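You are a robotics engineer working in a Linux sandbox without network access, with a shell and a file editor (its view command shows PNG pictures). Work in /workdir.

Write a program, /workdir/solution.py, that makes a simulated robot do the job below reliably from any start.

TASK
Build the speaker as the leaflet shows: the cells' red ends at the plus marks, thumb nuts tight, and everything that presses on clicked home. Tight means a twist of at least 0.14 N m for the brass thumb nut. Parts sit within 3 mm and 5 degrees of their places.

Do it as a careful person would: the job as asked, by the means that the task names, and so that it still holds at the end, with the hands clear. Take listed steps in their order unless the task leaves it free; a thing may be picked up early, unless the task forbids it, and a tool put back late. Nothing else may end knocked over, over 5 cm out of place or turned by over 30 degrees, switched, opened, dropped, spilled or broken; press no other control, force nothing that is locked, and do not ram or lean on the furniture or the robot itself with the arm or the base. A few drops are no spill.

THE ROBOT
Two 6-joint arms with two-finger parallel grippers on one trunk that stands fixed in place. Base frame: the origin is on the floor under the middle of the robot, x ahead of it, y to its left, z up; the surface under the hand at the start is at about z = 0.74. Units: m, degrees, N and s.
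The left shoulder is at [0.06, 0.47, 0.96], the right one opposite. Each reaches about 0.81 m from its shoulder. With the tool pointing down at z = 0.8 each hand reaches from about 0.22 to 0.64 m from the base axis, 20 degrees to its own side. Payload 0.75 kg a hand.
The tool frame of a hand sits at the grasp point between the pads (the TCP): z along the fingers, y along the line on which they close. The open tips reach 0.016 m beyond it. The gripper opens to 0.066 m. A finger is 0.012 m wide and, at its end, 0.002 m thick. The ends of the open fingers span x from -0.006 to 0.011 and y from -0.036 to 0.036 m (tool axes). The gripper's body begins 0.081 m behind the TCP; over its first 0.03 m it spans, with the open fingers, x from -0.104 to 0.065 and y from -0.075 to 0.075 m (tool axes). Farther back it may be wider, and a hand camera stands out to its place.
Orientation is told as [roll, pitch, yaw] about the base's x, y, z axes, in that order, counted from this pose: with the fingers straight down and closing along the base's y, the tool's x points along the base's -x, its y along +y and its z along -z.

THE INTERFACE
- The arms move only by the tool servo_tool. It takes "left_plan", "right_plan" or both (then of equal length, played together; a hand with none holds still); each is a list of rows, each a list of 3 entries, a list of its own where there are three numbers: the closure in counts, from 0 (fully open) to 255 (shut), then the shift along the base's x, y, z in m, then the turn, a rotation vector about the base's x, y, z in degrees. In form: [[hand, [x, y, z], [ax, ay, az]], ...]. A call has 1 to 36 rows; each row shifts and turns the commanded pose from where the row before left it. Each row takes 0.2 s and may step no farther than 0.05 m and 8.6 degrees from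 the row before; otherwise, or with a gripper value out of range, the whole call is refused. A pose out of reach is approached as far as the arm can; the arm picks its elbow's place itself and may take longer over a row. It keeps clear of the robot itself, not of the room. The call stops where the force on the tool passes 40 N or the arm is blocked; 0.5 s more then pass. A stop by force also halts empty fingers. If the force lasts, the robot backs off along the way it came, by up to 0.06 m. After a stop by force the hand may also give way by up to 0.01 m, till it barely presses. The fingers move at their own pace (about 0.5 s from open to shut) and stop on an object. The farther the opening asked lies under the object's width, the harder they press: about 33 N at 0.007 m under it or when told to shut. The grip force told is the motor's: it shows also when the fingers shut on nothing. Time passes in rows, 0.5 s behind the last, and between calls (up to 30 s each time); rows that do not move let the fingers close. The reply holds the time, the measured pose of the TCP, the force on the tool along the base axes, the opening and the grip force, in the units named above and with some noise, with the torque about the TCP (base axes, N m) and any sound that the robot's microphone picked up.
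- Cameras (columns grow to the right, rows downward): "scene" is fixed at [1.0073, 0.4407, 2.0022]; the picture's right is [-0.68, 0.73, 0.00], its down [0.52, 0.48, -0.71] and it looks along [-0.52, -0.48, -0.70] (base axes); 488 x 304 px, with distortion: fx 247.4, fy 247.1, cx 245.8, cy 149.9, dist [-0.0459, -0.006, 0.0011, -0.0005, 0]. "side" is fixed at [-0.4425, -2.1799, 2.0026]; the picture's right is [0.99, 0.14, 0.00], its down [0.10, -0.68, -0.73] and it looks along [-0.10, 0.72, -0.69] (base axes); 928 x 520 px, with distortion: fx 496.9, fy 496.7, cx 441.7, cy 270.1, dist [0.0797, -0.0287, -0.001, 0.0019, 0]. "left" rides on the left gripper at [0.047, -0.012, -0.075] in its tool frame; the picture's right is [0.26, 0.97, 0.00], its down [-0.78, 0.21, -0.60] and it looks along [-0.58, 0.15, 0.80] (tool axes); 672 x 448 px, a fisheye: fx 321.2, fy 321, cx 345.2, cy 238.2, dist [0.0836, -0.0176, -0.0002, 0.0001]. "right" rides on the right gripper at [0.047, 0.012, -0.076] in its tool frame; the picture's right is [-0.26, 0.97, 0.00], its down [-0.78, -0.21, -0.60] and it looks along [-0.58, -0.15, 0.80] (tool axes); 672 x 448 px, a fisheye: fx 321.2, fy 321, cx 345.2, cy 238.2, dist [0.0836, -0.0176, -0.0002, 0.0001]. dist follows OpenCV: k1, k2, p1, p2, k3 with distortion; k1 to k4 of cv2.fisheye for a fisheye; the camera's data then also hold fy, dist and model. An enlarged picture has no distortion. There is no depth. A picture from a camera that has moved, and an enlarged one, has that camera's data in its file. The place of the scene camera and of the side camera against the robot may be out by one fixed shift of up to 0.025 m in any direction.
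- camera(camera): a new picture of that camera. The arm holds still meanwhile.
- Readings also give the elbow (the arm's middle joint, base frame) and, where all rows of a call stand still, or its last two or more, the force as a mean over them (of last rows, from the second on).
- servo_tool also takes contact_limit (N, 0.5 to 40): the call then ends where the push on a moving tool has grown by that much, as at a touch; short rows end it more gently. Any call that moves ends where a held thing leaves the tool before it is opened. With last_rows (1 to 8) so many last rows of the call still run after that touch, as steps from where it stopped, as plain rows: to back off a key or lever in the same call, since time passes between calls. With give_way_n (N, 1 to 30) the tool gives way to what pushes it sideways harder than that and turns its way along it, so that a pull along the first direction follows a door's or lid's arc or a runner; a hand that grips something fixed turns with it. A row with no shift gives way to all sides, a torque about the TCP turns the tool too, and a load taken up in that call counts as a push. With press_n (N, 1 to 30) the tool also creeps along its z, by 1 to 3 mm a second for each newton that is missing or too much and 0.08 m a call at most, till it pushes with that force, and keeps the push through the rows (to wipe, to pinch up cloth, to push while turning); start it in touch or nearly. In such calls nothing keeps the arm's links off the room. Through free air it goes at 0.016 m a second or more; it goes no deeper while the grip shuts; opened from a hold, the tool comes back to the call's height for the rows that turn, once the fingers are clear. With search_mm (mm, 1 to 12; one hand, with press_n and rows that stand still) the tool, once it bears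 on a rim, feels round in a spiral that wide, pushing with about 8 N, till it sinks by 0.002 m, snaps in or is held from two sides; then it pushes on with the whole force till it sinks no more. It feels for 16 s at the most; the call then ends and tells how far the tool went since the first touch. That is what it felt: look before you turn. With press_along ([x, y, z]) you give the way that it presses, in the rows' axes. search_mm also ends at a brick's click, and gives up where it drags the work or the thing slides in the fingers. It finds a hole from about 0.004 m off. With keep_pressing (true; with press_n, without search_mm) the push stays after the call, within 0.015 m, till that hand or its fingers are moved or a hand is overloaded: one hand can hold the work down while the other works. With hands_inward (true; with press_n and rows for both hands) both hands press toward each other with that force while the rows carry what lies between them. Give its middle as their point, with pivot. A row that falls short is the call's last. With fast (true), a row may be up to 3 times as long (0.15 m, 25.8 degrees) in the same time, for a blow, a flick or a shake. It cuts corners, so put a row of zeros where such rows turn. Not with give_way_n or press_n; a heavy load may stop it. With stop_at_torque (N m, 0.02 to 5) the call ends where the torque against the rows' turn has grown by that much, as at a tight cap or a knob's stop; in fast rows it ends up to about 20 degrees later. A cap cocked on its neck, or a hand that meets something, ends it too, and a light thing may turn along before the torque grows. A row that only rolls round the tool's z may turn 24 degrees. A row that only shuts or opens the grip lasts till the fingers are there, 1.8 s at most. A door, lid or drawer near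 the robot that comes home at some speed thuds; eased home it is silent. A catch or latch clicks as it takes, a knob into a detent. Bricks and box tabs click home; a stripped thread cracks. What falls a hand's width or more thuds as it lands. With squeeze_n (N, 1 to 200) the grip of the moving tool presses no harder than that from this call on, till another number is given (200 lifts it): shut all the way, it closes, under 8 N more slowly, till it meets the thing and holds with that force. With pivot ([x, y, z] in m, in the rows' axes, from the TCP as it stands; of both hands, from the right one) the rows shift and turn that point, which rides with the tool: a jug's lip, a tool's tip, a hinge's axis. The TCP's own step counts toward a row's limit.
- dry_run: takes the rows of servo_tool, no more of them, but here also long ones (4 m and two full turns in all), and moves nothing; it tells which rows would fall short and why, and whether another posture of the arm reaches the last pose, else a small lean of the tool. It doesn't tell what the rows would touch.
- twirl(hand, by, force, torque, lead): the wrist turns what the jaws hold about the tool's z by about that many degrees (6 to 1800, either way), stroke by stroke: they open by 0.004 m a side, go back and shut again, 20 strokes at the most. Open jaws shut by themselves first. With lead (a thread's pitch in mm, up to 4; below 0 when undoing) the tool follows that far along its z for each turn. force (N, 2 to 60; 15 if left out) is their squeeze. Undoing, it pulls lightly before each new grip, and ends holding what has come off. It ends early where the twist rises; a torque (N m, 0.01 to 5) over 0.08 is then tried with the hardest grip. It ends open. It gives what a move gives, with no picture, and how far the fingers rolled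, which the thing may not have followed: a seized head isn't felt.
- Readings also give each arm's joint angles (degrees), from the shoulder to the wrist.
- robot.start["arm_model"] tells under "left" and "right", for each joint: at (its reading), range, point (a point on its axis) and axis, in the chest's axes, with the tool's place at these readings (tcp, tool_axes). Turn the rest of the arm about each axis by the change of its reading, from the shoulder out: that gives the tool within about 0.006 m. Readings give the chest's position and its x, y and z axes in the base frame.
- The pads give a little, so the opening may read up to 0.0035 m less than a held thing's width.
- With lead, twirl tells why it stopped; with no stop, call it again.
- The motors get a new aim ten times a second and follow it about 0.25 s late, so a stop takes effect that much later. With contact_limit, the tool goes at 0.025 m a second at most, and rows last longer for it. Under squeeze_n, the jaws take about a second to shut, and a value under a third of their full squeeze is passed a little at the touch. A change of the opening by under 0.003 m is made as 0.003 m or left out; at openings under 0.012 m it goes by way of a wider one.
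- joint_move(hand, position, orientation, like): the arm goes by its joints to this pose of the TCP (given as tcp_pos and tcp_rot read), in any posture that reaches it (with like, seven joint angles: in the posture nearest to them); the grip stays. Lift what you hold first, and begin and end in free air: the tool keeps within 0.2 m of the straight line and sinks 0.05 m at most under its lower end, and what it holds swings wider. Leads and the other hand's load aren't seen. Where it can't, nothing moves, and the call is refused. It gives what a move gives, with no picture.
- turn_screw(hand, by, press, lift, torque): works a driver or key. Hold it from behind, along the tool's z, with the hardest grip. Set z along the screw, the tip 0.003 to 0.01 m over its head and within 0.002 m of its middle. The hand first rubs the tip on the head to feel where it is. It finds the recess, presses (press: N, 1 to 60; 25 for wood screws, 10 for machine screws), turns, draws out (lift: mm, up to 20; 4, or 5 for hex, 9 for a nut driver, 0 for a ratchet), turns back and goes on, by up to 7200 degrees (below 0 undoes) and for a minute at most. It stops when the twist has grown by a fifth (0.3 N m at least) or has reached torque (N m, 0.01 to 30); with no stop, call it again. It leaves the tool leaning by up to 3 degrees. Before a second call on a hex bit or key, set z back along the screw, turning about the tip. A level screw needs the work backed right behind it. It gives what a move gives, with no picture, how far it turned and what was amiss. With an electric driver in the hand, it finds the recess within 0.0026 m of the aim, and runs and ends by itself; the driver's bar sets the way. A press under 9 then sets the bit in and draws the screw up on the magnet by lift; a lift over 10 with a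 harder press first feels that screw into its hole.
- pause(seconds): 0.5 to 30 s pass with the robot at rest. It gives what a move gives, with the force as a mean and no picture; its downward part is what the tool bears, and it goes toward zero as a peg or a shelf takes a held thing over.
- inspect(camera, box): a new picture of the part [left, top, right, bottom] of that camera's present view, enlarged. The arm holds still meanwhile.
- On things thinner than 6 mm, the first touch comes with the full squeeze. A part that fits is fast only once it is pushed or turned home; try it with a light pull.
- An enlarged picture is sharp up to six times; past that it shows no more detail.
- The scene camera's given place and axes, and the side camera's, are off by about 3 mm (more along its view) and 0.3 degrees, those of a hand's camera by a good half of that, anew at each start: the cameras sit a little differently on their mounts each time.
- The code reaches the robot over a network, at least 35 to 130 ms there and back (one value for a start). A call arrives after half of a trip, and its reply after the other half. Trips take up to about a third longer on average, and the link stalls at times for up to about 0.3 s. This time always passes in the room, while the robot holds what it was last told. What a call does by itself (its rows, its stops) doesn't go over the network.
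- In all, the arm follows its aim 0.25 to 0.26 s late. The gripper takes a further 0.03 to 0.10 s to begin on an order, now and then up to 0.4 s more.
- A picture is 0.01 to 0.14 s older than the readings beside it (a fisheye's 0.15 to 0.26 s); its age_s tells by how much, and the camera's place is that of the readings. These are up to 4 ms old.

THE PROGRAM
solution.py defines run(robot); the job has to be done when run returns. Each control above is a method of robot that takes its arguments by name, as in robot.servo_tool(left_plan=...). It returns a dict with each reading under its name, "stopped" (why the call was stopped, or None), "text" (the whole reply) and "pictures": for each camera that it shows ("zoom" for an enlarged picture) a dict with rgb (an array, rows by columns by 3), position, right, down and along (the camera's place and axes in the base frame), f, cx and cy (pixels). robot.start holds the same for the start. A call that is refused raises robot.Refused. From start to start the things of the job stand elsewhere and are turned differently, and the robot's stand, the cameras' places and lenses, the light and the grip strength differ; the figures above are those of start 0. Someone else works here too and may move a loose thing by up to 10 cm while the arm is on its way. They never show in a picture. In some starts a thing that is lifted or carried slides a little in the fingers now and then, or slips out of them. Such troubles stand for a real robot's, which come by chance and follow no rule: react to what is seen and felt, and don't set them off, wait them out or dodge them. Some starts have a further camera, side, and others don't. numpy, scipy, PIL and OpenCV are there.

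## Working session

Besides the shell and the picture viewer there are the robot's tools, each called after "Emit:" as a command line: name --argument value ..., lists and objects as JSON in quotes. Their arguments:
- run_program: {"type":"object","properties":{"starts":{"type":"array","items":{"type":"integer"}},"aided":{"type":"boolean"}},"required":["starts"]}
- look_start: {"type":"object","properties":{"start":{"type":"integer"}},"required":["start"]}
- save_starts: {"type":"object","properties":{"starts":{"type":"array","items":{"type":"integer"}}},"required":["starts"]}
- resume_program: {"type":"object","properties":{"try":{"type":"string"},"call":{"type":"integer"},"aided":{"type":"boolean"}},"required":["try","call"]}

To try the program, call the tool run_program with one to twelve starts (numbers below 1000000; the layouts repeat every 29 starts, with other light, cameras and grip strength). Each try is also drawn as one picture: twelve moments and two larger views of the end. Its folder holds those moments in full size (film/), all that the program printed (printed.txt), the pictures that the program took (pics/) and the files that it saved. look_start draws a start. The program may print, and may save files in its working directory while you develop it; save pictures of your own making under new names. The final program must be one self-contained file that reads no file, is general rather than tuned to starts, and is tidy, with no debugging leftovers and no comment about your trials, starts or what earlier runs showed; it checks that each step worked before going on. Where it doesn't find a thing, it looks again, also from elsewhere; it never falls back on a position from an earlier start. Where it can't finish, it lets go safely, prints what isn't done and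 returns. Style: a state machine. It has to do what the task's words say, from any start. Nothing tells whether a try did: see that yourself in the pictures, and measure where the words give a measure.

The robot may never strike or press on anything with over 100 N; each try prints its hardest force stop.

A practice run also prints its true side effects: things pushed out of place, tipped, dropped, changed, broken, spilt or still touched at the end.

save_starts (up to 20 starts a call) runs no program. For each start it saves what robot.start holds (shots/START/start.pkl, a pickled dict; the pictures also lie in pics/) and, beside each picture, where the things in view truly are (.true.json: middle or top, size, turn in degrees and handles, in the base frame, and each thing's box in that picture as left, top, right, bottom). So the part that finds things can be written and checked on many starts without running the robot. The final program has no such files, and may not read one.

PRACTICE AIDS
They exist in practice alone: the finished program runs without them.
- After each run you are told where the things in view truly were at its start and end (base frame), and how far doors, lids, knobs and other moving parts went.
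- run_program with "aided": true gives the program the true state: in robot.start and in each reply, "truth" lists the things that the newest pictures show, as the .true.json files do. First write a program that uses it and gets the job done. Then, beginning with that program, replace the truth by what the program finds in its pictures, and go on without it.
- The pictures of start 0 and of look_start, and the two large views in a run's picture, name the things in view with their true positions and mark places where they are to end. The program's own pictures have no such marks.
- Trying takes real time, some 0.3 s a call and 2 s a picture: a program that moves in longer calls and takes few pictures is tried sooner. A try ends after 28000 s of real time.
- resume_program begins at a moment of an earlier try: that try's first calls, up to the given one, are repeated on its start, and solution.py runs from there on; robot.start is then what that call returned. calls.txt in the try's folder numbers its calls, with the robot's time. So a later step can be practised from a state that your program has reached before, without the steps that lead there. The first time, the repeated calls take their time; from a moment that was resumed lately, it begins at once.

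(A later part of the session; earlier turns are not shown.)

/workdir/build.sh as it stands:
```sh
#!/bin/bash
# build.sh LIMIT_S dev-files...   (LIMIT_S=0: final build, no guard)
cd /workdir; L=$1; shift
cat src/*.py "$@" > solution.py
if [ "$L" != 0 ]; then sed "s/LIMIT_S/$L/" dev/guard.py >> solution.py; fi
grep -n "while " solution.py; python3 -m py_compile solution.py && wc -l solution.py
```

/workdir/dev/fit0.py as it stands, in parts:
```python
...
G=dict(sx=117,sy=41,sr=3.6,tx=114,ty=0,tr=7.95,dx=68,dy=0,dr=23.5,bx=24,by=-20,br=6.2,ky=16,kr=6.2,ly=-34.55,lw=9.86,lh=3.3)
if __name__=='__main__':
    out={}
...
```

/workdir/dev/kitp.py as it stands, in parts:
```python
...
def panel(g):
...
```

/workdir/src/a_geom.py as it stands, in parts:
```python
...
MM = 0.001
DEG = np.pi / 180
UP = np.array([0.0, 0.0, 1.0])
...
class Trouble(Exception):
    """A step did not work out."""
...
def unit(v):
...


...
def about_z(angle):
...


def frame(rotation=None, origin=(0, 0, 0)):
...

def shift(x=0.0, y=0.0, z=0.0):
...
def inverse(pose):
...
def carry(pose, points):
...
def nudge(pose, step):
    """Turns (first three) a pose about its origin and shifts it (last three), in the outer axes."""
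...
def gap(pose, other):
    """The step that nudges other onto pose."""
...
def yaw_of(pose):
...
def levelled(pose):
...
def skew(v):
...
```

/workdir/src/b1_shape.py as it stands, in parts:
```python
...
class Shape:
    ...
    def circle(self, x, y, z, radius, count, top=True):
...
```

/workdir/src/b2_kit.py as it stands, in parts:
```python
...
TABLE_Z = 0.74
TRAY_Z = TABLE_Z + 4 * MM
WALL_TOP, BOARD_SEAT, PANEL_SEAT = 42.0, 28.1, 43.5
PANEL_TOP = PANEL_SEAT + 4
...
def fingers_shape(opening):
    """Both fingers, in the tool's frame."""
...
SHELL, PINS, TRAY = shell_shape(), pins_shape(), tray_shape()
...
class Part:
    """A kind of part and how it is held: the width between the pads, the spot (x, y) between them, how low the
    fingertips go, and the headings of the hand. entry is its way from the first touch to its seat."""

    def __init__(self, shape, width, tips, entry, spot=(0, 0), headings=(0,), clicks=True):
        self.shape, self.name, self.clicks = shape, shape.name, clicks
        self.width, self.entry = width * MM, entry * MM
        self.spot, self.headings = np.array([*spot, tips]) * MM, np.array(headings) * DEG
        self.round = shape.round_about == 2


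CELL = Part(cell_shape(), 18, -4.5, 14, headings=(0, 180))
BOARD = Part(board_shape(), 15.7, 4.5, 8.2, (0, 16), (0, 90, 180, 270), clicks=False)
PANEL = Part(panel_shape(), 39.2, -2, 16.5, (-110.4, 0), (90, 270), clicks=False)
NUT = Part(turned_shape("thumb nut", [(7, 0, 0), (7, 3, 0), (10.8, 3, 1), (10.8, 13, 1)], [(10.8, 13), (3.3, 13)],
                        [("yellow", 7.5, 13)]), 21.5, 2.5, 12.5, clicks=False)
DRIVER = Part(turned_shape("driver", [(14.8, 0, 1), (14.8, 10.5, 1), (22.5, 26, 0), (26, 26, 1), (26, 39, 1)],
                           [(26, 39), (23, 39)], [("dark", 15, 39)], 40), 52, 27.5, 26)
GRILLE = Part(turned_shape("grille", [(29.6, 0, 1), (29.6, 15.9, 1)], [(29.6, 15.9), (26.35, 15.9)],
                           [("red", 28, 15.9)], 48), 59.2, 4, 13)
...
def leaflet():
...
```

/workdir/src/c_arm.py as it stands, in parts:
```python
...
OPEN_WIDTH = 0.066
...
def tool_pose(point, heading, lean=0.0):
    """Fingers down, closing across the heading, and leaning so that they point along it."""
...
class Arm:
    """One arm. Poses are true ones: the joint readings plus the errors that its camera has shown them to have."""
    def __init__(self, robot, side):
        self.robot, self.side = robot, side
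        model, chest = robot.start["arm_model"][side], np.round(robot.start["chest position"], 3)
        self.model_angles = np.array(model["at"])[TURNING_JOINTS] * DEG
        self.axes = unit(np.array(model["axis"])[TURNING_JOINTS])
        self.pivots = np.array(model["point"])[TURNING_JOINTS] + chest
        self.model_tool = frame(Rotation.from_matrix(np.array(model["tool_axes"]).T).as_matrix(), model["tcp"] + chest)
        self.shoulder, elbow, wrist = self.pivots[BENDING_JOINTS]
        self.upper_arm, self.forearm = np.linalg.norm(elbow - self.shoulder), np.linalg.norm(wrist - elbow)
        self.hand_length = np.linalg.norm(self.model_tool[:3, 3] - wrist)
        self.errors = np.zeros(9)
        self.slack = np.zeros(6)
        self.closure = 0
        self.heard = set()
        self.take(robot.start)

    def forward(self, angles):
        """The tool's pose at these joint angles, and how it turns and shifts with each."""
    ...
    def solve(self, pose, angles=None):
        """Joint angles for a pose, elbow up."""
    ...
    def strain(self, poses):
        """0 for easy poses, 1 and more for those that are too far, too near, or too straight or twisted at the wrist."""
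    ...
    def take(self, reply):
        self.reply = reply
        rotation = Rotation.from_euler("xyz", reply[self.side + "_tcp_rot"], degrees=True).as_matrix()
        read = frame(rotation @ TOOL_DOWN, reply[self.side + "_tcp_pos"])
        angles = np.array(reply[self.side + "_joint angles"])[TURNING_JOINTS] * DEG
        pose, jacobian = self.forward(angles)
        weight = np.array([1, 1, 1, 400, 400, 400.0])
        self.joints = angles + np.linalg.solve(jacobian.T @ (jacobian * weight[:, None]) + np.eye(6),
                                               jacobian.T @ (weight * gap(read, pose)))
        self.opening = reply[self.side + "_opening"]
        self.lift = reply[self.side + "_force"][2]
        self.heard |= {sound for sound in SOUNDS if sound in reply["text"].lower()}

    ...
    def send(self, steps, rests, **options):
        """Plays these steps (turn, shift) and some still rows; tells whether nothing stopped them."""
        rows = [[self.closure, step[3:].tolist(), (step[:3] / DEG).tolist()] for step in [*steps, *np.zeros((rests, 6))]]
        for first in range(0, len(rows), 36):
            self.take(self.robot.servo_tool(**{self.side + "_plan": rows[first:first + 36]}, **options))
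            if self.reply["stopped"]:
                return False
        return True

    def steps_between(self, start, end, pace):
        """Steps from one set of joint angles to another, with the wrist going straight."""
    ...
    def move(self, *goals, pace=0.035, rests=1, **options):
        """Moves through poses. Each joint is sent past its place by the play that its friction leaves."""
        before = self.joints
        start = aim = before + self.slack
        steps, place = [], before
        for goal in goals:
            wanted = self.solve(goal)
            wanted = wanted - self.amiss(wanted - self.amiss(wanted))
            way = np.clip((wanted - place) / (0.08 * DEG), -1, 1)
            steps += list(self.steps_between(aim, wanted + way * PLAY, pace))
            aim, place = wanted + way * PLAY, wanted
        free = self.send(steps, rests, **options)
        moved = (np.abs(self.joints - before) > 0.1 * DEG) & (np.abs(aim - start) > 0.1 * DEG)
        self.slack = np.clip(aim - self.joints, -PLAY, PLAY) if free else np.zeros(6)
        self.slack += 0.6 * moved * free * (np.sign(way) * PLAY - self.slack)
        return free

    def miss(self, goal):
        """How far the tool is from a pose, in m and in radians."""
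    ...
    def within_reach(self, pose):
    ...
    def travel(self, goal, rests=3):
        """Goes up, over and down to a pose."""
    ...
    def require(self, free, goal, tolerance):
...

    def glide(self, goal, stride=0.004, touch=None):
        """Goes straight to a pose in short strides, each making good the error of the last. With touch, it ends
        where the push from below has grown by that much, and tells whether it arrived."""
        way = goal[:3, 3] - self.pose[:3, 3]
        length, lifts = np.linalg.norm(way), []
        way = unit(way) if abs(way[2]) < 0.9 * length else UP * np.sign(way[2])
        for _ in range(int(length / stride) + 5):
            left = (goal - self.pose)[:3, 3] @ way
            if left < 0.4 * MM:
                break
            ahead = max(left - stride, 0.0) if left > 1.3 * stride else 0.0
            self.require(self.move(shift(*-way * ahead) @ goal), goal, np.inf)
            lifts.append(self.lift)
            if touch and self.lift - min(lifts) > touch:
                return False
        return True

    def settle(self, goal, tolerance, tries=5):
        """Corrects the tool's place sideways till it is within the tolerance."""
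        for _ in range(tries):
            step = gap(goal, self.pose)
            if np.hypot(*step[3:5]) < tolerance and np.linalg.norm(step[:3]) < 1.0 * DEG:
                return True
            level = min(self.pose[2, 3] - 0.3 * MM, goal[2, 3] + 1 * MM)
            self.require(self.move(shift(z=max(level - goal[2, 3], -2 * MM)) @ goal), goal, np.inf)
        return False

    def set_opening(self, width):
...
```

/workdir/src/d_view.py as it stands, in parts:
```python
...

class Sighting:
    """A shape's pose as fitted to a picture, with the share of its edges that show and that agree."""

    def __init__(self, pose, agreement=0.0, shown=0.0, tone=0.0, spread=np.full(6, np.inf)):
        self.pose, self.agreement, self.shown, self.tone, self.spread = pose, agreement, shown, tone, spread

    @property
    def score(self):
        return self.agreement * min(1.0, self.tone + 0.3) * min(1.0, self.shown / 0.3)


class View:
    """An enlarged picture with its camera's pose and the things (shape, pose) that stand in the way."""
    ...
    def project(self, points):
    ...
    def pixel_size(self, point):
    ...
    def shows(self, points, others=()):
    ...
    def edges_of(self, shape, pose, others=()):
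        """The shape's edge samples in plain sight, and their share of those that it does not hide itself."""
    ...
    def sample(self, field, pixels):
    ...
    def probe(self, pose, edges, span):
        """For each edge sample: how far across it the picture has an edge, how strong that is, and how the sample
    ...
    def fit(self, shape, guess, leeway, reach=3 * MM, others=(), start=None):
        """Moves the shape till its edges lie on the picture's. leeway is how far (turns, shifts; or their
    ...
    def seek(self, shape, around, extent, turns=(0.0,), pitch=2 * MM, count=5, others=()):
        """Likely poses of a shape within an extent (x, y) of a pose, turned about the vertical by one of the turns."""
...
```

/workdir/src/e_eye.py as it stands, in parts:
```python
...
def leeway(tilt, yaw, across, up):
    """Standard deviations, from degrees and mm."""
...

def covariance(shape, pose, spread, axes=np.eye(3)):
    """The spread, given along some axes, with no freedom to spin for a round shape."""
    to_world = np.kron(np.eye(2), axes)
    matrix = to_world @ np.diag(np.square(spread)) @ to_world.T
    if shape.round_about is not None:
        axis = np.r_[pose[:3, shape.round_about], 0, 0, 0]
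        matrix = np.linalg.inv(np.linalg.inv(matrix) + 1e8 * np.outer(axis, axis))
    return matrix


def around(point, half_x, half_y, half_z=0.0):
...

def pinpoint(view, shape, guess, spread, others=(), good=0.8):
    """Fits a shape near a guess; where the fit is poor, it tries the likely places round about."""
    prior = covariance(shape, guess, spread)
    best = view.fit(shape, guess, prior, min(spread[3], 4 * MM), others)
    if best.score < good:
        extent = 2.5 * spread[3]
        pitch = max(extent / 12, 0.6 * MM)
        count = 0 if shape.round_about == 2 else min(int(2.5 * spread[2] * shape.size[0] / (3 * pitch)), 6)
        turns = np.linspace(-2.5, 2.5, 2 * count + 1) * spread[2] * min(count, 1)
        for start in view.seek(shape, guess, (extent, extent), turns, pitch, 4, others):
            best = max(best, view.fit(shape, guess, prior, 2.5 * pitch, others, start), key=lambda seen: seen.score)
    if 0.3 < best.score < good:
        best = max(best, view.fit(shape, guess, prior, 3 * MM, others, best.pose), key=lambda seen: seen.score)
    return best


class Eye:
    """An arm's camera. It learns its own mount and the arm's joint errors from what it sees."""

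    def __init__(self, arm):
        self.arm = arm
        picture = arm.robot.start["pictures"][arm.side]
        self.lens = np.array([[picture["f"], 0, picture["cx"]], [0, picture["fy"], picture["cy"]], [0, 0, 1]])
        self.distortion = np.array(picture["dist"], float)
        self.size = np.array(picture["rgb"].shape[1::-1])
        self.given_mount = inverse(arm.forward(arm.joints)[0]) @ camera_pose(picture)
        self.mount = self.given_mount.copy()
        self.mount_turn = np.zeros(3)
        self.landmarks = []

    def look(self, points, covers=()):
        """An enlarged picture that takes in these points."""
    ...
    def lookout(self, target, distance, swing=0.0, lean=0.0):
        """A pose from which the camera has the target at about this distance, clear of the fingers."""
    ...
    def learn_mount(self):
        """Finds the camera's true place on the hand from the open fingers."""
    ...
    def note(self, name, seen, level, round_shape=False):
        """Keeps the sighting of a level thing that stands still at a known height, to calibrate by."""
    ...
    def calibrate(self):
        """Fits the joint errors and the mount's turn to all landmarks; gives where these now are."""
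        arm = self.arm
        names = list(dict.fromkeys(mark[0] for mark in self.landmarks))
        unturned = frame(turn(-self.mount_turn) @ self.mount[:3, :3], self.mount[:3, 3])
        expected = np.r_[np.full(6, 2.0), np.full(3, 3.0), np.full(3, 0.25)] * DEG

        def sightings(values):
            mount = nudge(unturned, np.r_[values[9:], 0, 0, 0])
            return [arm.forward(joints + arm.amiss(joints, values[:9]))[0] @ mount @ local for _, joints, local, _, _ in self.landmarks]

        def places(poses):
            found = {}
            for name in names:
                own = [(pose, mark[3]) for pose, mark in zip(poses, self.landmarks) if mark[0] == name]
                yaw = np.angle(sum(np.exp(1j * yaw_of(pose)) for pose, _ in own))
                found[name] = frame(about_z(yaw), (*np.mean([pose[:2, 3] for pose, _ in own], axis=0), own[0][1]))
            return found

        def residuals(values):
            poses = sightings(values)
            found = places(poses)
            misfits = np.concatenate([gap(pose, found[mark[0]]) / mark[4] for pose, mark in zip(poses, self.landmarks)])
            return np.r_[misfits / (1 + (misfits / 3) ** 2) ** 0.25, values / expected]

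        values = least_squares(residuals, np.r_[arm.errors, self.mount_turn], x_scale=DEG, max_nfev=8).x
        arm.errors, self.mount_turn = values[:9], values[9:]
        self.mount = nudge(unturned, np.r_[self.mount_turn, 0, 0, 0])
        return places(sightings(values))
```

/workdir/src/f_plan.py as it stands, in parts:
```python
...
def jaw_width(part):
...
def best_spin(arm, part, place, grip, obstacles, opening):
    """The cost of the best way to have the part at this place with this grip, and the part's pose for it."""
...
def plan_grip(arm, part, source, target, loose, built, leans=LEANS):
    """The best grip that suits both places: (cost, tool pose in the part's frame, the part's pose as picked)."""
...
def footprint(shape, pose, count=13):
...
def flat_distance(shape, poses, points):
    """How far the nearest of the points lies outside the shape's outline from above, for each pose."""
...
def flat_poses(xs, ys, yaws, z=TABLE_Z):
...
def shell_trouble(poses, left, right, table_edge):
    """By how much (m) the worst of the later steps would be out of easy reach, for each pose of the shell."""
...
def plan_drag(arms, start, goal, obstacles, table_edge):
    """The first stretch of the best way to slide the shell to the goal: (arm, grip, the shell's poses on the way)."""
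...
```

```bash
cd /workdir; python3 - <<'E'
import re,numpy as np,ast
D={}
for l in open('summ.txt'):
    m=re.match(r'\s+(\d+) ([a-z ]+?) (\[[^\]]*\]) (\[[^\[\]]*\]) (\S+) (\S+)',l)
    if m: D.setdefault(m[2],[]).append((int(m[1]),*ast.literal_eval(m[3]),float(m[5])))
for k,v in D.items():
    v=np.array(v); print('%-22s'%k,len(v),v[:,1:].min(0),v[:,1:].max(0))
S={int(r[0]):r for r in D['speaker shell']};P={int(r[0]):r for r in D['speaker front panel']}
for i in range(29):
    g=[r[1:3] for r in D['round grille'] if r[0]==i]
    print(i,'shell',S.get(i,[0]*5)[1:3],S.get(i,[0]*5)[4],'panel',P.get(i,[0]*5)[1:3],P.get(i,[0]*5)[4],'gr',np.round(np.mean(g,0),3) if g else None,len(g))
E
cat dev/tray0.py | cut -c1-300; cat dev/geo_shell.py | head -20 | cut -c1-250
```

```text
amplifier board        29 [ 2.96e-01  1.36e-01  7.61e-01 -1.75e+02] [  0.478   0.464   0.77  125.   ]
brass thumb nut        101 [ 0.298  0.077  0.75  77.   ] [  0.467   0.468   0.751 102.   ]
lithium cell           57 [ 3.25e-01  9.30e-02  7.53e-01 -1.02e+02] [  0.577   0.318   0.753 -78.   ]
round grille           58 [ 0.392 -0.485  0.752 82.   ] [  0.576  -0.204   0.752 100.   ]
speaker driver         58 [  0.477  -0.485   0.763 -98.   ] [  0.661  -0.203   0.763 -80.   ]
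speaker front panel    29 [   0.45     0.158    0.76  -102.   ] [  0.655   0.39    0.76  -78.   ]
speaker shell          29 [ 3.71e-01 -1.33e-01  7.70e-01 -1.75e+02] [6.06e-01 9.40e-02 7.70e-01 1.73e+02]
tweeter                58 [   0.293   -0.499    0.75  -172.   ] [ 5.18e-01 -1.23e-01  7.55e-01  1.67e+02]
volume knob            29 [ 0.327 -0.429  0.753 82.   ] [  0.506  -0.264   0.753 100.   ]
green button cap       12 [ 0.273 -0.488  0.751 85.   ] [  0.443  -0.322   0.751 100.   ]
orange button cap      1 [ 0.274 -0.419  0.751 88.   ] [ 0.274 -0.419  0.751 88.   ]
white button cap       2 [  0.326  -0.384   0.751 -14.   ] [  0.469  -0.148   0.751 147.   ]
0 shell (0.507, -0.133) 150.0 panel (0.623, 0.181) -98.0 gr [ 0.554 -0.415] 2
1 shell (0.516, -0.007) -175.0 panel (0.603, 0.314) -95.0 gr [ 0.542 -0.309] 2
2 shell (0.371, -0.114) 89.0 panel (0.45, 0.229) -89.0 gr [ 0.394 -0.423] 2
3 shell (0.445, 0.05) 173.0 panel (0.56, 0.309) -92.0 gr [ 0.497 -0.326] 2
4 shell (0.525, 0.049) 161.0 panel (0.622, 0.39) -87.0 gr [ 0.534 -0.278] 2
5 shell (0.453, -0.132) 11.0 panel (0.568, 0.158) -92.0 gr [ 0.509 -0.424] 2
6 shell (0.606, -0.089) -45.0 panel (0.655, 0.221) -90.0 gr [ 0.573 -0.38 ] 2
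7 shell (0.394, -0.047) -17.0 panel (0.513, 0.249) -95.0 gr [ 0.452 -0.372] 2
8 shell (0.474, 0.01) 2.0 panel (0.607, 0.341) -81.0 gr [ 0.562 -0.268] 2
9 shell (0.499, -0.039) 31.0 panel (0.565, 0.251) -102.0 gr [ 0.498 -0.321] 2
10 shell (0.56, 0.094) 149.0 panel (0.603, 0.38) -89.0 gr [ 0.53  -0.277] 2
11 shell (0.519, -0.107) -33.0 panel (0.57, 0.201) -89.0 gr [ 0.485 -0.415] 2
12 shell (0.527, 0.031) 16.0 panel (0.571, 0.319) -87.0 gr [ 0.522 -0.303] 2
13 shell (0.54, -0.096) 120.0 panel (0.599, 0.206) -98.0 gr [ 0.528 -0.425] 2
14 shell (0.431, -0.062) 157.0 panel (0.513, 0.281) -89.0 gr [ 0.474 -0.389] 2
15 shell (0.459, -0.013) 166.0 panel (0.512, 0.295) -95.0 gr [ 0.466 -0.286] 2
16 shell (0.467, -0.058) 158.0 panel (0.524, 0.26) -85.0 gr [ 0.432 -0.39 ] 2
17 shell (0.422, -0.053) -109.0 panel (0.568, 0.271) -83.0 gr [ 0.507 -0.386] 2
18 shell (0.576, 0.031) -57.0 panel (0.615, 0.368) -82.0 gr [ 0.552 -0.264] 2
19 shell (0.473, -0.011) -86.0 panel (0.499, 0.328) -84.0 gr [ 0.458 -0.319] 2
20 shell (0.425, -0.079) -54.0 panel (0.558, 0.224) -90.0 gr [ 0.474 -0.376] 2
21 shell (0.427, -0.034) -147.0 panel (0.55, 0.259) -87.0 gr [ 0.485 -0.315] 2
22 shell (0.522, 0.02) -11.0 panel (0.559, 0.328) -90.0 gr [ 0.508 -0.327] 2
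23 shell (0.39, -0.044) 106.0 panel (0.523, 0.291) -90.0 gr [ 0.476 -0.378] 2
24 shell (0.571, 0.01) -142.0 panel (0.608, 0.338) -78.0 gr [ 0.526 -0.338] 2
25 shell (0.41, -0.098) -29.0 panel (0.5, 0.187) -101.0 gr [ 0.444 -0.381] 2
26 shell (0.509, 0.033) -18.0 panel (0.613, 0.3) -93.0 gr [ 0.565 -0.317] 2
27 shell (0.54, -0.056) 88.0 panel (0.615, 0.258) -99.0 gr [ 0.557 -0.38 ] 2
28 shell (0.45, 0.025) -143.0 panel (0.567, 0.333) -81.0 gr [ 0.479 -0.328] 2
from kitp import *
def pin(p):
    K=np.array([[p['f'],0,p['cx']],[0,p['fy'],p['cy']],[0,0,1]]);N=np.array([[330,0,336],[0,330,330],[0,0,1.]])
    m=cv2.fisheye.initUndistortRectifyMap(K,np.array(p['dist'],float),np.eye(3),N,(672,672),cv2.CV_32FC1); return dict(p,rgb=cv2.remap(p['rgb'],*m,cv2.INTER_CUBIC),f=330,cx=336,cy=330)
ims=[]
for s,i,dq in((19,1,[0.44,0.59,-0.33,-0.19,-1.36,-2.05]),(7,1,[-0.06,-0.49,0.34,1.81,-1.77,-0.77]),(19,8,[1.04,.1,.14,-2.66,-.8,.46]),(7,8,[-1.24,0,.25,2.49,.74,0])):
    st,T,log=pickle.load(open(f'../runs/016_start{s}/log.pkl','rb')); l=log[i]; a=Arm(None,l['side'],st); C=a.forward(l['q']+np.array(dq)*DEG)[0]@a.mount; v=View(pin(l['pic']),C)
    if i==1: t=T['speaker front panel'][0]; F=frame(about_z((t['yaw']+90)*DEG),(*t['centre'][:2],.75))@shift(-.09)
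    else: g=T['round grille']; F=frame(about_z((g[0]['yaw']-90)*DEG),(*np.mean([x['centre'][:2] for x in g[:2]],0),.75))@shift(-.02)
    X,Y=np.meshgrid(np.arange(.2,-.2,-.001),np.arange(.2,-.2,-.001),indexing='ij'); u=v.project(carry(F,np.dstack([X,Y,0*X]))).astype(np.float32)
    im=cv2.remap(v.rgb[:,:,::-1],u[...,0],u[...,1],cv2.INTER_CUBIC); im[::50,::4]=(0,0,255); im[::4,::50]=(0,0,255); ims.append(cv2.resize(im,None,fx=1.5,fy=1.5))
grid(ims,2)
from fit0 import *
from plot import grid
def poly(c,z,n=2):
    L=[]
    for i in range(len(c)):
        a=np.r_[c[i],z];b=np.r_[c[(i+1)%len(c)],z];t=(np.arange(n)+1)/(n+1);L.append(np.c_[a+t[:,None]*(b-a),np.tile(unit(b-a),(n,1))])
    return np.vstack(L)
def seg(a,b,n):
    a=np.array(a,float);b=np.array(b,float);t=(np.arange(n)+1)/(n+1);return np.c_[a+t[:,None]*(b-a),np.tile(unit(b-a),(n,1))]
def box(x,y,z,a,b,n=2): return poly([(x-a,y-b),(x+a,y-b),(x+a,y+b),(x-a,y+b)],z,n)
def sides(x,y,z0,z1,r,eye,n=4):
    d=np.array(eye[:2])-[x,y];D=np.linalg.norm(d);a=np.arctan2(d[1],d[0]);w=np.arccos(min(r/D,.99))
    return np.vstack([seg((x+r*np.cos(a+s*w),y+r*np.sin(a+s*w),z0),(x+r*np.cos(a+s*w),y+r*np.sin(a+s*w),z1),n) for s in(-1,1)])
def shell(g,eye):
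    L=[];I=[];X,Y,H=g['X'],g['Y'],g['H']
    for s in(-1,1):
        z=0 if s*eye[0]>130 else H; L.append(seg((s*X,-Y,z),(s*X,Y,z),16))
        z=0 if s*eye[1]>55 else H; L.append(seg((-X,s*Y,z),(X,s*Y,z),36))
        I.append(seg((s*(X-g['W']),-30,H),(s*(X-g['W']),30,H),8));I.append(seg((-100,s*(Y-g['W']),H),(100,s*(Y-g['W']),H),16))
        a,b=g['ma'],g['mb'];x,y=s*g['px'],s*g['py']
```

```bash
cd /workdir; grep -h tweeter summ.txt | awk '$0 !~ /0.755\]/' | head; grep -h "white button" summ.txt; grep -h "amplifier" summ.txt | cut -c1-120 | head -30; python3 - <<'E'
import pickle
st=pickle.load(open('shots/0/start.pkl','rb')); print(st['arm_model']['left'])
E
```

```text
    3 tweeter [0.405, -0.157, 0.75] [0.021, 0.021, 0.022] -7.0 91 [0.736, 0.765]
    10 tweeter [0.507, -0.123, 0.751] [0.021, 0.021, 0.022] 91.0 0 [0.74, 0.761]
    16 tweeter [0.416, -0.222, 0.75] [0.021, 0.021, 0.022] -7.0 91 [0.736, 0.765]
    2 white button cap [0.326, -0.384, 0.751] [0.015, 0.015, 0.014] 147.0 0 [0.744, 0.758]
    4 white button cap [0.469, -0.148, 0.751] [0.015, 0.015, 0.014] -14.0 0 [0.744, 0.758]
    0 amplifier board [0.421, 0.341, 0.765] [0.096, 0.06, 0.027] 20.0 0 [0.752, 0.779]
    1 amplifier board [0.43, 0.38, 0.77] [0.096, 0.06, 0.027] -130.0 0 [0.757, 0.784]
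    2 amplifier board [0.31, 0.345, 0.768] [0.096, 0.06, 0.027] 3.0 5 [0.751, 0.785]
    3 amplifier board [0.43, 0.394, 0.766] [0.096, 0.06, 0.027] -81.0 18 [0.744, 0.788]
    4 amplifier board [0.396, 0.384, 0.767] [0.096, 0.06, 0.027] -175.0 7 [0.748, 0.786]
    5 amplifier board [0.362, 0.136, 0.77] [0.096, 0.06, 0.027] 125.0 7 [0.75, 0.789]
    6 amplifier board [0.453, 0.354, 0.765] [0.096, 0.06, 0.027] 2.0 0 [0.752, 0.779]
    7 amplifier board [0.331, 0.336, 0.77] [0.096, 0.06, 0.027] 22.0 0 [0.757, 0.784]
    8 amplifier board [0.376, 0.381, 0.768] [0.096, 0.06, 0.027] -15.0 7 [0.748, 0.788]
    9 amplifier board [0.338, 0.259, 0.767] [0.096, 0.06, 0.027] 69.0 7 [0.75, 0.785]
    10 amplifier board [0.399, 0.464, 0.77] [0.096, 0.06, 0.027] 63.0 8 [0.752, 0.788]
    11 amplifier board [0.39, 0.354, 0.762] [0.096, 0.06, 0.027] -124.0 9 [0.74, 0.784]
    12 amplifier board [0.363, 0.386, 0.77] [0.096, 0.06, 0.027] -17.0 6 [0.75, 0.789]
    13 amplifier board [0.478, 0.287, 0.767] [0.096, 0.06, 0.027] 103.0 13 [0.744, 0.79]
    14 amplifier board [0.296, 0.293, 0.768] [0.096, 0.06, 0.027] -97.0 7 [0.751, 0.786]
    15 amplifier board [0.3, 0.355, 0.768] [0.096, 0.06, 0.027] 98.0 7 [0.75, 0.786]
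    16 amplifier board [0.302, 0.269, 0.768] [0.096, 0.06, 0.027] 125.0 7 [0.748, 0.787]
    17 amplifier board [0.337, 0.294, 0.767] [0.096, 0.06, 0.027] -125.0 7 [0.747, 0.787]
    18 amplifier board [0.468, 0.393, 0.77] [0.096, 0.06, 0.027] 36.0 1 [0.756, 0.784]
    19 amplifier board [0.305, 0.396, 0.77] [0.096, 0.06, 0.027] -48.0 0 [0.757, 0.784]
    20 amplifier board [0.3, 0.221, 0.761] [0.096, 0.06, 0.027] 90.0 15 [0.74, 0.782]
    21 amplifier board [0.396, 0.402, 0.763] [0.096, 0.06, 0.027] 64.0 10 [0.74, 0.786]
    22 amplifier board [0.315, 0.247, 0.765] [0.096, 0.06, 0.027] -73.0 16 [0.74, 0.789]
    23 amplifier board [0.303, 0.335, 0.768] [0.096, 0.06, 0.027] -52.0 7 [0.748, 0.788]
    24 amplifier board [0.448, 0.411, 0.769] [0.096, 0.06, 0.027] 21.0 5 [0.752, 0.786]
    25 amplifier board [0.34, 0.355, 0.765] [0.096, 0.06, 0.027] 73.0 8 [0.745, 0.785]
    26 amplifier board [0.465, 0.36, 0.77] [0.096, 0.06, 0.027] -134.0 1 [0.756, 0.784]
    27 amplifier board [0.393, 0.214, 0.769] [0.096, 0.06, 0.027] -130.0 7 [0.749, 0.788]
    28 amplifier board [0.347, 0.345, 0.768] [0.096, 0.06, 0.027] -132.0 7 [0.748, 0.788]
{'at': [-18.83, 6.19, 0.0, 107.65, 0.01, 67.83, -18.78], 'range': [[-175.0, 175.0], [-104.0, 70.0], [0.0, 0.0], [2.0, 178.0], [-175.0, 175.0], [-105.0, 126.0], [-175.0, 175.0]], 'point': [[0.06, 0.47, -0.048], [0.06, 0.47, 0.0], [0.06, 0.47, 0.0], [0.1466, 0.4996, 0.2918], [0.3198, 0.5586, 0.211], [0.4063, 0.5881, 0.1706], [0.4035, 0.5871, 0.0659]], 'axis': [[0.0, 0.0, -1.0], [-0.3228, 0.9465, 0.0], [0.0, 0.0, 0.0], [-0.3228, 0.9465, 0.0], [-0.8657, -0.2953, 0.4042], [-0.3229, 0.9464, -0.0002], [0.0276, 0.0096, 0.9996]], 'slides': [False, False, False, False, False, False, False], 'tcp': [0.4009, 0.5862, -0.0291], 'tool_axes': [[-0.9996, -0.0017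, 0.0268], [-0.002, 1.0, -0.0096], [-0.0268, -0.0096, -0.9996]]}
```

```bash
cd /workdir; python3 - <<'E'
import re
def sub(f,a,b):
    s=open(f).read(); assert a in s,(f,a); open(f,'w').write(s.replace(a,b,1))
# parts: resting height
sub('src/b2_kit.py','def __init__(self, shape, width, tips, entry, spot=(0, 0), headings=(0,), clicks=True):','def __init__(self, shape, width, tips, entry, spot=(0, 0), headings=(0,), clicks=True, rest=0):')
sub('src/b2_kit.py','self.width, self.entry = width * MM, entry * MM','self.width, self.entry, self.rest = width * MM, entry * MM, TRAY_Z + rest * MM')
sub('src/b2_kit.py','headings=(0, 180))','headings=(0, 180), rest=9)')
sub('src/b2_kit.py','(0, 90, 180, 270), clicks=False)','(0, 90, 180, 270), clicks=False, rest=9)')
sub('src/b2_kit.py','(90, 270), clicks=False)','(90, 270), clicks=False, rest=14)')
sub('src/b2_kit.py','entry is its way from the first touch to its seat."""','entry is its way from the first touch to its seat, rest how high it\n    lies in its tray."""')
# covariance with pivot
sub('src/e_eye.py','''def covariance(shape, pose, spread, axes=np.eye(3)):
    """The spread, given along some axes, with no freedom to spin for a round shape."""
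    to_world = np.kron(np.eye(2), axes)
''','''def covariance(shape, pose, spread, pivot=None):
    """The spread, which may be given for a pivot's place and axes, with no freedom to spin for a round shape."""
    to_world = np.eye(6)
    if pivot is not None:
        to_world = np.kron(np.eye(2), pivot[:3, :3])
        to_world[3:, :3] = skew(pivot[:3, 3] - pose[:3, 3]) @ pivot[:3, :3]
''')
sub('src/e_eye.py','others=(), good=0.8):','others=(), pivot=None, good=0.8):')
sub('src/e_eye.py','prior = covariance(shape, guess, spread)\n    best','prior = covariance(shape, guess, spread, pivot)\n    best')
sub('src/e_eye.py','''class Eye:''','''def discover(view, shape, centre, extent, turns, count=4):
    """The best fits of a level shape anywhere in a region, seen by a camera whose own pose is known only roughly."""
    found = []
    for guess in view.seek(shape, frame(None, centre), extent, turns, 4 * MM, count):
        prior = covariance(shape, guess, leeway(3.5, 6, 12, 14))
        best = view.fit(shape, guess, prior, 9 * MM)
        for step in np.array([(4, 0, 0), (-4, 0, 0), (0, 4, 0), (0, -4, 0), (0, 0, 12), (0, 0, -12)]) if len(found) < 2 else ():
            if best.score < 0.8:
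                ray = unit(view.camera[:3, 3] - guess[:3, 3])
                start = nudge(guess, np.r_[step[:2] * DEG, 0, ray * step[2] * MM])
                best = max(best, view.fit(shape, guess, prior, 7 * MM, start=start), key=lambda seen: seen.score)
        found.append(best)
    return sorted(found, key=lambda seen: -seen.score)


class Eye:''')
sub('src/e_eye.py','''        def residuals(values):
            poses = sightings(values)
''','''        def residuals(values):
            values = np.r_[arm.errors[0], values[1:]]
            poses = sightings(values)
''')
sub('src/e_eye.py','''        arm.errors, self.mount_turn = values[:9], values[9:]
''','''        values[0] = arm.errors[0]
        arm.errors, self.mount_turn = values[:9], values[9:]
''')
sub('src/c_arm.py','''        self.heard = set()
''','''        self.heard = set()
        self.partner = None
''')
sub('src/c_arm.py','''            self.take(self.robot.servo_tool(**{self.side + "_plan": rows[first:first + 36]}, **options))
''','''            self.take(self.robot.servo_tool(**{self.side + "_plan": rows[first:first + 36]}, **options))
            self.partner.take(self.reply)
''')
E
cat > src/g_bench.py <<'E'


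# ---------------------------------------------------------------- the bench

PANEL_REGION, GRILLE_REGION, SHELL_REGION = (0.555, 0.275), (0.485, -0.345), (0.49, -0.02)
SURVEY_ANGLES = ((0.25, 45, 0), (0.22, -45, 12))
FOUND = 0.55


class Item:
    """A loose part where it was last seen."""

    def __init__(self, part, seen):
        self.part, self.pose, self.score = part, seen.pose, seen.score


def loose_spread(part, across):
    """How far a loose part may lie from where it is believed to be."""
    return leeway(7, 5, across, 5) if part is BOARD else leeway(0.6, 4, across, 3)


def spot_parts(view, part, centre, extent, others):
    """All parts of a kind that lie in a region of the view."""
    shape, found = part.shape, []
    turns = np.arange(0, 1 if part.round else 360, 4 if part is PANEL else 7) * DEG
    pitch = np.clip(shape.size.max() / 12, 1.5 * MM, 4 * MM)
    for start in view.seek(shape, frame(None, (*centre[:2], part.rest)), extent, turns, pitch, 7 if part is NUT else 4, others):
        prior = covariance(shape, start, loose_spread(part, 4))
        seen = view.fit(shape, start, prior, 2 * pitch, others)
        for tilt in np.array([(10, 0), (-10, 0), (0, 10), (0, -10)]) * DEG if part is BOARD and not found else ():
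            if 0.2 < seen.score < 0.75:
                other = view.fit(shape, start, prior, 2 * pitch, others, nudge(start, np.r_[tilt, 0, 0, 0, 0]))
                seen = max(seen, other, key=lambda sighting: sighting.score)
        if seen.score > FOUND and seen.shown > 0.45:
            found.append(Item(part, seen))
    return found


class Bench:
    """What is known of the table: the shell, what is built into it, the trays and the loose parts."""

    def __init__(self):
        self.steps = leaflet()
        self.shell = None
        self.stock, self.trays = [], {}
        self.table_edge = None

    @property
    def closed(self):
        return any(step.done for step in self.steps if step.part is PANEL)

    def built(self):
        return [(SHELL, self.shell)] + [(step.part.shape, self.shell @ step.seat) for step in self.steps if step.done]

    def loose(self, but=None):
        return [(item.part.shape, item.pose) for item in self.stock if item is not but]

    def wanted(self):
        return list(dict.fromkeys(step.part for step in self.steps if not step.done))

    def obstacles(self):
        """Points round all that stands on the table but the shell."""
        return np.vstack([footprint(TRAY, tray, 30) for tray in self.trays.values()]
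                         + [footprint(shape, pose) for shape, pose in self.loose()])

    def enter(self, item):
        """Adds a loose part, unless a better sighting claims its place or enough of its kind are known."""
        def clash(other):
            apart = np.linalg.norm((item.pose - other.pose)[:2, 3])
            if item.part is other.part:
                return apart < 0.8 * item.part.shape.size[:2].min()
            big, small = sorted((item, other), key=lambda entry: -entry.part.shape.size[0])
            return flat_distance(big.part.shape, big.pose[None], small.pose[None, :3, 3])[0] < (-0.005 if big.part is BOARD else 0)

        rivals = [other for other in self.stock if clash(other)]
        if all(other.score * other.part.shape.size[0] ** 0.2 < item.score * item.part.shape.size[0] ** 0.2 for other in rivals):
            self.stock = [other for other in self.stock if other not in rivals] + [item]
        kind = sorted((other for other in self.stock if other.part is item.part), key=lambda other: -other.score)
        needed = sum(step.part is item.part and not step.done for step in self.steps)
        self.stock = [other for other in self.stock if other not in kind[needed:]]

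    def take_in(self, view, centre, extent, parts):
        for part in parts:
            for item in spot_parts(view, part, centre, extent, self.built()):
                self.enter(item)

    def patches(self):
        """The middles of the patches of table where loose parts may lie, and the arm that sees each best."""
        left, right = self.trays["left"], self.trays["right"]
        middle = (left[:3, 3] + right[:3, 3]) / 2
        near = [("left", carry(left, (-0.06, 0, 0))), ("left", middle + (-0.08, 0.03, 0)), ("left", middle + (0.08, 0.03, 0)),
                ("right", carry(right, (-0.07, 0, 0))), ("right", carry(right, (0.07, 0, 0))),
                ("right", middle + (-0.08, -0.1, 0)), ("right", middle + (0.08, -0.1, 0))]
        far = [(side, carry(self.trays[side], (x, y * sign, 0))) for side, sign in (("left", 1), ("right", -1))
               for x, y in ((0.1, 0), (-0.1, 0.17), (0.08, 0.17), (-0.17, 0), (0.22, 0))]
        return near, far

    def sight_speaker(self, view, across, near=None):
        """Fits the shell, or the panel once that is on; gives the sighting as one of the shell."""
        seat = shift(z=PANEL_SEAT * MM * self.closed)
        shape = PANEL.shape if self.closed else SHELL
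        others = [thing for thing in self.built()[1:] if thing[0] is not shape]
        pivot = None if near is None else frame(None, near)
        seen = pinpoint(view, shape, self.shell @ seat, leeway(0.6, 0.4 + across / 5, across, 3), others, pivot, 0.65)
        seen.pose = seen.pose @ inverse(seat)
        return seen

    def faces_right_way(self, view, pose):
        """The shell looks alike when turned round but for two pins: above 0 if they are where this pose has them."""
        spread = leeway(0.1, 0.1, 0.3, 0.3)
        scores = [view.fit(PINS, guess, spread, 0.5 * MM).agreement for guess in (pose, pose @ frame(about_z(np.pi)))]
        return scores[0] - scores[1]

    def find_table_edge(self, view):
        """The table's near edge: the first line across the view, nearer than the trays, where its colour ends."""
        limit = min(footprint(TRAY, tray)[:, 0].min() for tray in self.trays.values()) - 0.012
        middle = (self.trays["left"][1, 3] + self.trays["right"][1, 3]) / 2
        xs = limit - np.arange(0, 0.12, 0.001)
        grid = np.stack(np.meshgrid(xs, middle + np.arange(-0.1, 0.2, 0.004), [TABLE_Z], indexing="ij"), -1)[:, :, 0]
        seen = view.shows(grid.reshape(-1, 3), self.built()).reshape(grid.shape[:2])
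        colours = view.sample(view.image, view.project(grid))
        both = seen[5:] & seen[:-5]
        changed = np.linalg.norm(colours[5:] - colours[:-5], axis=2) > 0.12 * np.linalg.norm(colours[:-5], axis=2)
        lines = np.flatnonzero((changed & both).sum(1) > np.maximum(0.75 * both.sum(1), 15))
        self.table_edge = xs[lines[0] + 5] if len(lines) else limit

    def best_place(self, left, right):
        """Where on the free table the shell is easiest to work on."""
        middle = (self.trays["left"][1, 3] + self.trays["right"][1, 3]) / 2
        grid = np.meshgrid(max(self.table_edge, 0.22) + np.arange(0.058, 0.16, 0.006), middle + np.arange(-0.08, 0.081, 0.006),
                           np.arange(-120, -59, 5) * DEG)
        poses = flat_poses(*np.array(grid).reshape(3, -1))
        room = flat_distance(SHELL, poses, self.obstacles())
        cost = shell_trouble(poses, left, right, self.table_edge) + 10 * np.maximum(0.008 - room, 0)
        return poses[np.argmin(cost + 0.01 * np.abs(poses[:, 0, 0]))]

    def resting_spots(self, part):
        """Free places, on the panel or the table, where one hand can leave a part for the other."""
        radius = part.shape.size[0] / 2
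        spots = []
        if self.closed and radius < 0.027:
            spots = [self.shell @ shift(x * MM, y * MM, PANEL_TOP * MM) for x in (-85, -42, 42, 85) for y in (-42, 42)]
        grid = np.meshgrid(self.table_edge + np.arange(0.04, 0.4, 0.02), np.arange(-0.16, 0.161, 0.04), [0.0])
        table = flat_poses(*np.array(grid).reshape(3, -1))
        obstacles = np.vstack([self.obstacles(), footprint(SHELL, self.shell, 27)])
        free = (flat_distance(part.shape, table, obstacles) > 0.018)
        for shape, pose in [(SHELL, self.shell)] + [(TRAY, tray) for tray in self.trays.values()]:
            free &= (np.abs(carry(inverse(pose), table[:, :3, 3])[:, :2]) > shape.size[:2] / 2).any(1)
        spots += sorted(table[free], key=lambda spot: spot[0, 3] + abs(spot[1, 3]))[:10]
        return spots
E
cat > src/h_job.py <<'E'


# ---------------------------------------------------------------- the job

MOST_STATES, MOST_TRIES, MOST_TROUBLES = 400, 6, 30
PATCH = (0.10, 0.16)
NUT_TORQUE, NUT_PITCH = 0.2, 1.0


class Job:
    """The state machine: each state does its work, checks it, and returns the name of the next."""

    def __init__(self, robot):
        self.robot = robot
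        self.arms = {side: Arm(robot, side) for side in ("left", "right")}
        self.left, self.right = self.arms.values()
        self.left.partner, self.right.partner = self.right, self.left
        self.eyes = {arm: Eye(arm) for arm in self.arms.values()}
        self.bench = Bench()
        self.arm = self.left
        self.step = self.item = self.grip = self.spot = None
        self.state = "prepare"
        self.troubles = self.drags = 0

    def run(self):
        for _ in range(MOST_STATES):
            if self.state == "finish":
                break
            self.advance()
        self.finish()

    def advance(self):
        try:
            self.state = getattr(self, self.state)()
        except (Trouble, self.robot.Refused) as trouble:
            print(f"{self.state}: {trouble}")
            self.troubles += 1
            self.state = "recover" if self.troubles < MOST_TROUBLES else "finish"

    # ------------------------------------------------------------ helpers

    @property
    def eye(self):
        return self.eyes[self.arm]

    def park(self, arm):
        goal = tool_pose((0.35, 0.93 * arm.shoulder[1], 0.99), 0.0)
        if arm.miss(goal)[0] > 0.03:
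            arm.travel(goal)

    def use(self, arm):
        self.park(arm.partner)
        self.arm = arm

    def view_of(self, centre, extent, distance, swing=0.0, lean=0.0):
        """Goes to look at a region from above."""
        self.arm.travel(self.eye.lookout(centre, distance, swing * DEG, lean * DEG))
        return self.eye.look(around(centre, *extent))

    def first_sight(self, shape, region, level, turns, wanted=1):
        """Finds things of a shape in a wide region, looking from several places if need be."""
        for offset, swing in (((0, 0), 0), ((-0.08, 0), 30), ((0.08, 0), -30), ((0, 0.1), 0), ((0, -0.1), 0)):
            centre = np.array([*np.add(region, offset), level])
            view = self.view_of(centre, (0.2, 0.27), 0.38, swing)
            found = [seen for seen in discover(view, shape, centre, (0.17, 0.2), turns) if seen.score > 0.45]
            if found:
                return found
        raise Trouble(f"the {shape.name} is nowhere to be seen")

    def study(self, shape, guess, level, angles=SURVEY_ANGLES):
        """Looks at a level thing from several sides and calibrates the arm by it; gives its pose and the views."""
        name, views = f"{shape.name} {len(self.eye.landmarks)}", []
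        for distance, swing, lean in angles:
            view = self.view_of(carry(guess, shape.middle), np.ptp(carry(guess, shape.corners), axis=0)[:2] / 2 + 0.03, distance, swing, lean)
            centre = np.r_[guess[:2, 3], level]
            turns = yaw_of(guess) + np.arange(-8, 9, 2) * DEG * (shape.round_about is None)
            found = discover(view, shape, centre, (0.04, 0.04), np.unique(turns), 2)
            if found and found[0].score > 0.45:
                self.eye.note(name, found[0], level, shape.round_about is not None)
                views.append((view, found[0].pose))
                guess = self.eye.calibrate()[name]
        if len(views) < 2:
            raise Trouble(f"the {shape.name} does not show clearly")
        return guess, views

    # ------------------------------------------------------------ getting to know the table

    def prepare(self):
        for arm in sorted(self.arms.values(), key=lambda arm: arm.pose[2, 3]):
            self.park(arm)
        for eye in self.eyes.values():
            eye.arm.send([], 2)
            eye.learn_mount()
        return "survey"

    def survey(self):
        """Calibrates each arm by a big part in its tray and by the shell, which also ties the two together."""
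        bench, angles = self.bench, ((0.3, 0, 0), *SURVEY_ANGLES)
        shells, facing = [], 0.0
        for arm, part, region in ((self.left, PANEL, PANEL_REGION), (self.right, GRILLE, GRILLE_REGION)):
            self.use(arm)
            found = self.first_sight(part.shape, region, part.rest, np.arange(-115, -64, 3) * DEG if part is PANEL else [0.0])
            self.study(part.shape, levelled(found[0].pose), part.rest, angles)
            guess = shells[0] if shells else self.first_sight(SHELL, SHELL_REGION, TABLE_Z, np.arange(0, 180, 3) * DEG)[0].pose
            shell, views = self.study(SHELL, levelled(guess), TABLE_Z, angles)
            shells.append(shell)
            facing += sum(bench.faces_right_way(view, pose) for view, pose in views)
        self.tie_arms(*shells)
        places = {arm: eye.calibrate() for arm, eye in self.eyes.items()}
        (panel, bench.shell), (grille, _) = (list(places[arm].values())[-2:] for arm in (self.left, self.right))
        if facing < 0:
            bench.shell = bench.shell @ frame(about_z(np.pi))
        bench.enter(Item(PANEL, Sighting(panel, 1, 1, 1)))
        bench.trays["left"] = frame(about_z(yaw_of(panel) + np.pi / 2), (*panel[:2, 3], TABLE_Z)) @ shift(x=-0.095)
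        bench.trays["right"] = shift(*grille[:2, 3], TABLE_Z)
        self.place_right_tray()
        return "take_stock"

    def tie_arms(self, left_shell, right_shell):
        """Turns each arm about its shoulder till both see the shell in one place."""
        columns = [np.r_[1.0, np.cross(UP, shell[:3, 3] - arm.shoulder)[:2]] * sign
                   for arm, shell, sign in ((self.left, left_shell, 1), (self.right, right_shell, -1))]
        weights = 1 / np.array([0.4 * DEG, 2 * MM, 2 * MM])
        turns = np.linalg.lstsq(np.r_[np.transpose(columns) * weights[:, None], np.eye(2) / (2 * DEG)],
                                np.r_[gap(right_shell, left_shell)[2:5] * weights, 0, 0], rcond=None)[0]
        for arm, angle in zip((self.left, self.right), turns):
            arm.errors[0] += angle * arm.axes[0, 2]

    def place_right_tray(self):
        """The right tray lies under the two grilles."""
        self.use(self.right)
        centre = self.bench.trays["right"][:3, 3]
        view = self.view_of(centre, (0.11, 0.2), 0.3)
        self.bench.take_in(view, centre, (0.1, 0.19), (GRILLE, DRIVER))
        grilles = sorted((item.pose[:2, 3] for item in self.bench.stock if item.part is GRILLE), key=lambda place: place[1])
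        if len(grilles) == 2:
            across = grilles[1] - grilles[0]
            yaw = np.clip(np.arctan2(-across[0], across[1]), -12 * DEG, 12 * DEG)
            self.bench.trays["right"] = frame(about_z(yaw), (*np.mean(grilles, axis=0), TABLE_Z)) @ shift(x=-0.02)

    def take_stock(self):
        bench = self.bench
        for side, centre in sorted(bench.patches()[0], key=lambda patch: patch[0] == "left"):
            self.use(self.arms[side])
            parts = [part for part in bench.wanted() if part is not PANEL]
            bench.take_in(self.view_of(centre, PATCH, 0.26), centre, PATCH, parts)
        near = np.array([bench.trays["left"][0, 3] - 0.21, bench.trays["left"][1, 3] - 0.25, TABLE_Z])
        bench.find_table_edge(self.view_of(near, (0.09, 0.17), 0.3))
        return "shift_shell"

    def search(self):
        """Looks over the table again for the part that is next, nearest first and each time from another side."""
        bench, part = self.bench, self.step.part
        near, far = bench.patches()
        home = "left" if part in (CELL, BOARD, PANEL, NUT) else "right"
        start = bench.trays[home][:3, 3] if self.item is None or self.item.part is not part else self.item.pose[:3, 3]
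        patches = [(self.arm.side, start)] * (self.item is not None and self.item.part is part)
        patches += sorted(near, key=lambda patch: np.linalg.norm(patch[1] - start)) + far
        for side, centre in patches:
            self.use(self.arms[side])
            centre = np.r_[centre[:2], TRAY_Z]
            view = self.view_of(centre, np.add(PATCH, 0.1 * (part is PANEL)), 0.26 + 0.1 * (part is PANEL), (0, 25, -25)[self.step.tries % 3])
            bench.take_in(view, centre, PATCH, [part])
            if any(item.part is part for item in bench.stock):
                break
        return "choose"

    def find_speaker(self):
        """Finds the shell again, also if it has been moved."""
        bench = self.bench
        centre = carry(bench.shell, SHELL.middle)
        for extent, distance, swing in ((0.025, 0.27, 0), (0.11, 0.36, 20), (0.11, 0.36, -30)):
            view = self.view_of(centre, np.ptp(carry(bench.shell, SHELL.corners), axis=0)[:2] / 2 + extent, distance, swing)
            seen = bench.sight_speaker(view, 5)
            if seen.score < FOUND:
                seat = shift(z=PANEL_SEAT * MM * bench.closed)
                turns = yaw_of(bench.shell) + np.arange(-45, 46, 3) * DEG
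                found = discover(view, PANEL.shape if bench.closed else SHELL, (bench.shell @ seat)[:3, 3], (0.12, 0.12), turns)
                if found and found[0].score > seen.score:
                    seen = found[0]
                    seen.pose = seen.pose @ inverse(seat)
            if seen.score > 0.45:
                bench.shell = frame(about_z(yaw_of(seen.pose)), (*seen.pose[:2, 3], TABLE_Z))
                return seen.pose
        raise Trouble("the shell does not show clearly")

    def shift_shell(self):
        """Slides the shell by its wall to where both hands reach it well."""
        bench = self.bench
        goal = bench.best_place(self.left, self.right)
        now, best = shell_trouble(np.array([bench.shell, goal]), self.left, self.right, bench.table_edge)
        plan = now > max(best + 0.008, 0) and self.drags < 7 and plan_drag(
            [self.left, self.right], bench.shell, goal, bench.obstacles(), bench.table_edge)
        if not plan:
            return "choose"
        self.drags += 1
        arm, grip, poses = plan
        self.use(arm)
        arm.set_opening(0.02)
        arm.travel(arm.within_reach(shift(z=HOVER + 0.02) @ bench.shell @ grip))
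        seen = bench.sight_speaker(self.eye.look(around(carry(bench.shell, grip[:3, 3]), 0.09, 0.09)), 5)
        if seen.score > 0.45 and np.abs(gap(seen.pose, bench.shell)[3:]).max() < 0.015:
            self.close_on(seen.pose @ grip, 0.024, 2.8 * MM)
            height = (arm.pose @ inverse(grip))[2, 3] - TABLE_Z
            free = arm.move(*(shift(z=height) @ poses[1:] @ grip), pace=0.015, rests=3)
            bench.shell = frame(about_z(yaw_of(arm.pose @ inverse(grip))), (*(arm.pose @ inverse(grip))[:2, 3], TABLE_Z))
            arm.require(free, arm.pose, np.inf)
            self.let_go(0.02)
        self.find_speaker()
        return "shift_shell"

    # ------------------------------------------------------------ handling

    def close_on(self, tool, depth, width):
        """Goes down round a thing from this far above, and shuts the fingers on it."""
        arm, above = self.arm, shift(z=depth) @ tool
        arm.require(arm.move(above, pace=0.015), above, 0.012)
        arm.settle(above, 0.8 * MM)
        if not arm.glide(tool, 0.006):
            raise Trouble("the fingers came down on something")
        arm.settle(tool, 0.8 * MM, 2)
        arm.set_opening(0)
        if not -4.5 * MM < arm.opening - width < 2 * MM:
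            raise Trouble("the fingers did not shut on the part")

    def let_go(self, width):
        arm = self.arm
        arm.set_opening(width)
        above = arm.within_reach(shift(z=HOVER) @ arm.pose)
        arm.require(arm.move(shift(z=0.018) @ arm.pose, above, pace=0.015, rests=0), above, np.inf)

    def choose(self):
        """Takes the leaflet's next step and plans which hand does it, and whether the other must hand the part over."""
        bench = self.bench
        self.step = step = next((step for step in bench.steps if not step.done), None)
        if step is None or step.tries >= MOST_TRIES:
            return "finish"
        step.tries += 1
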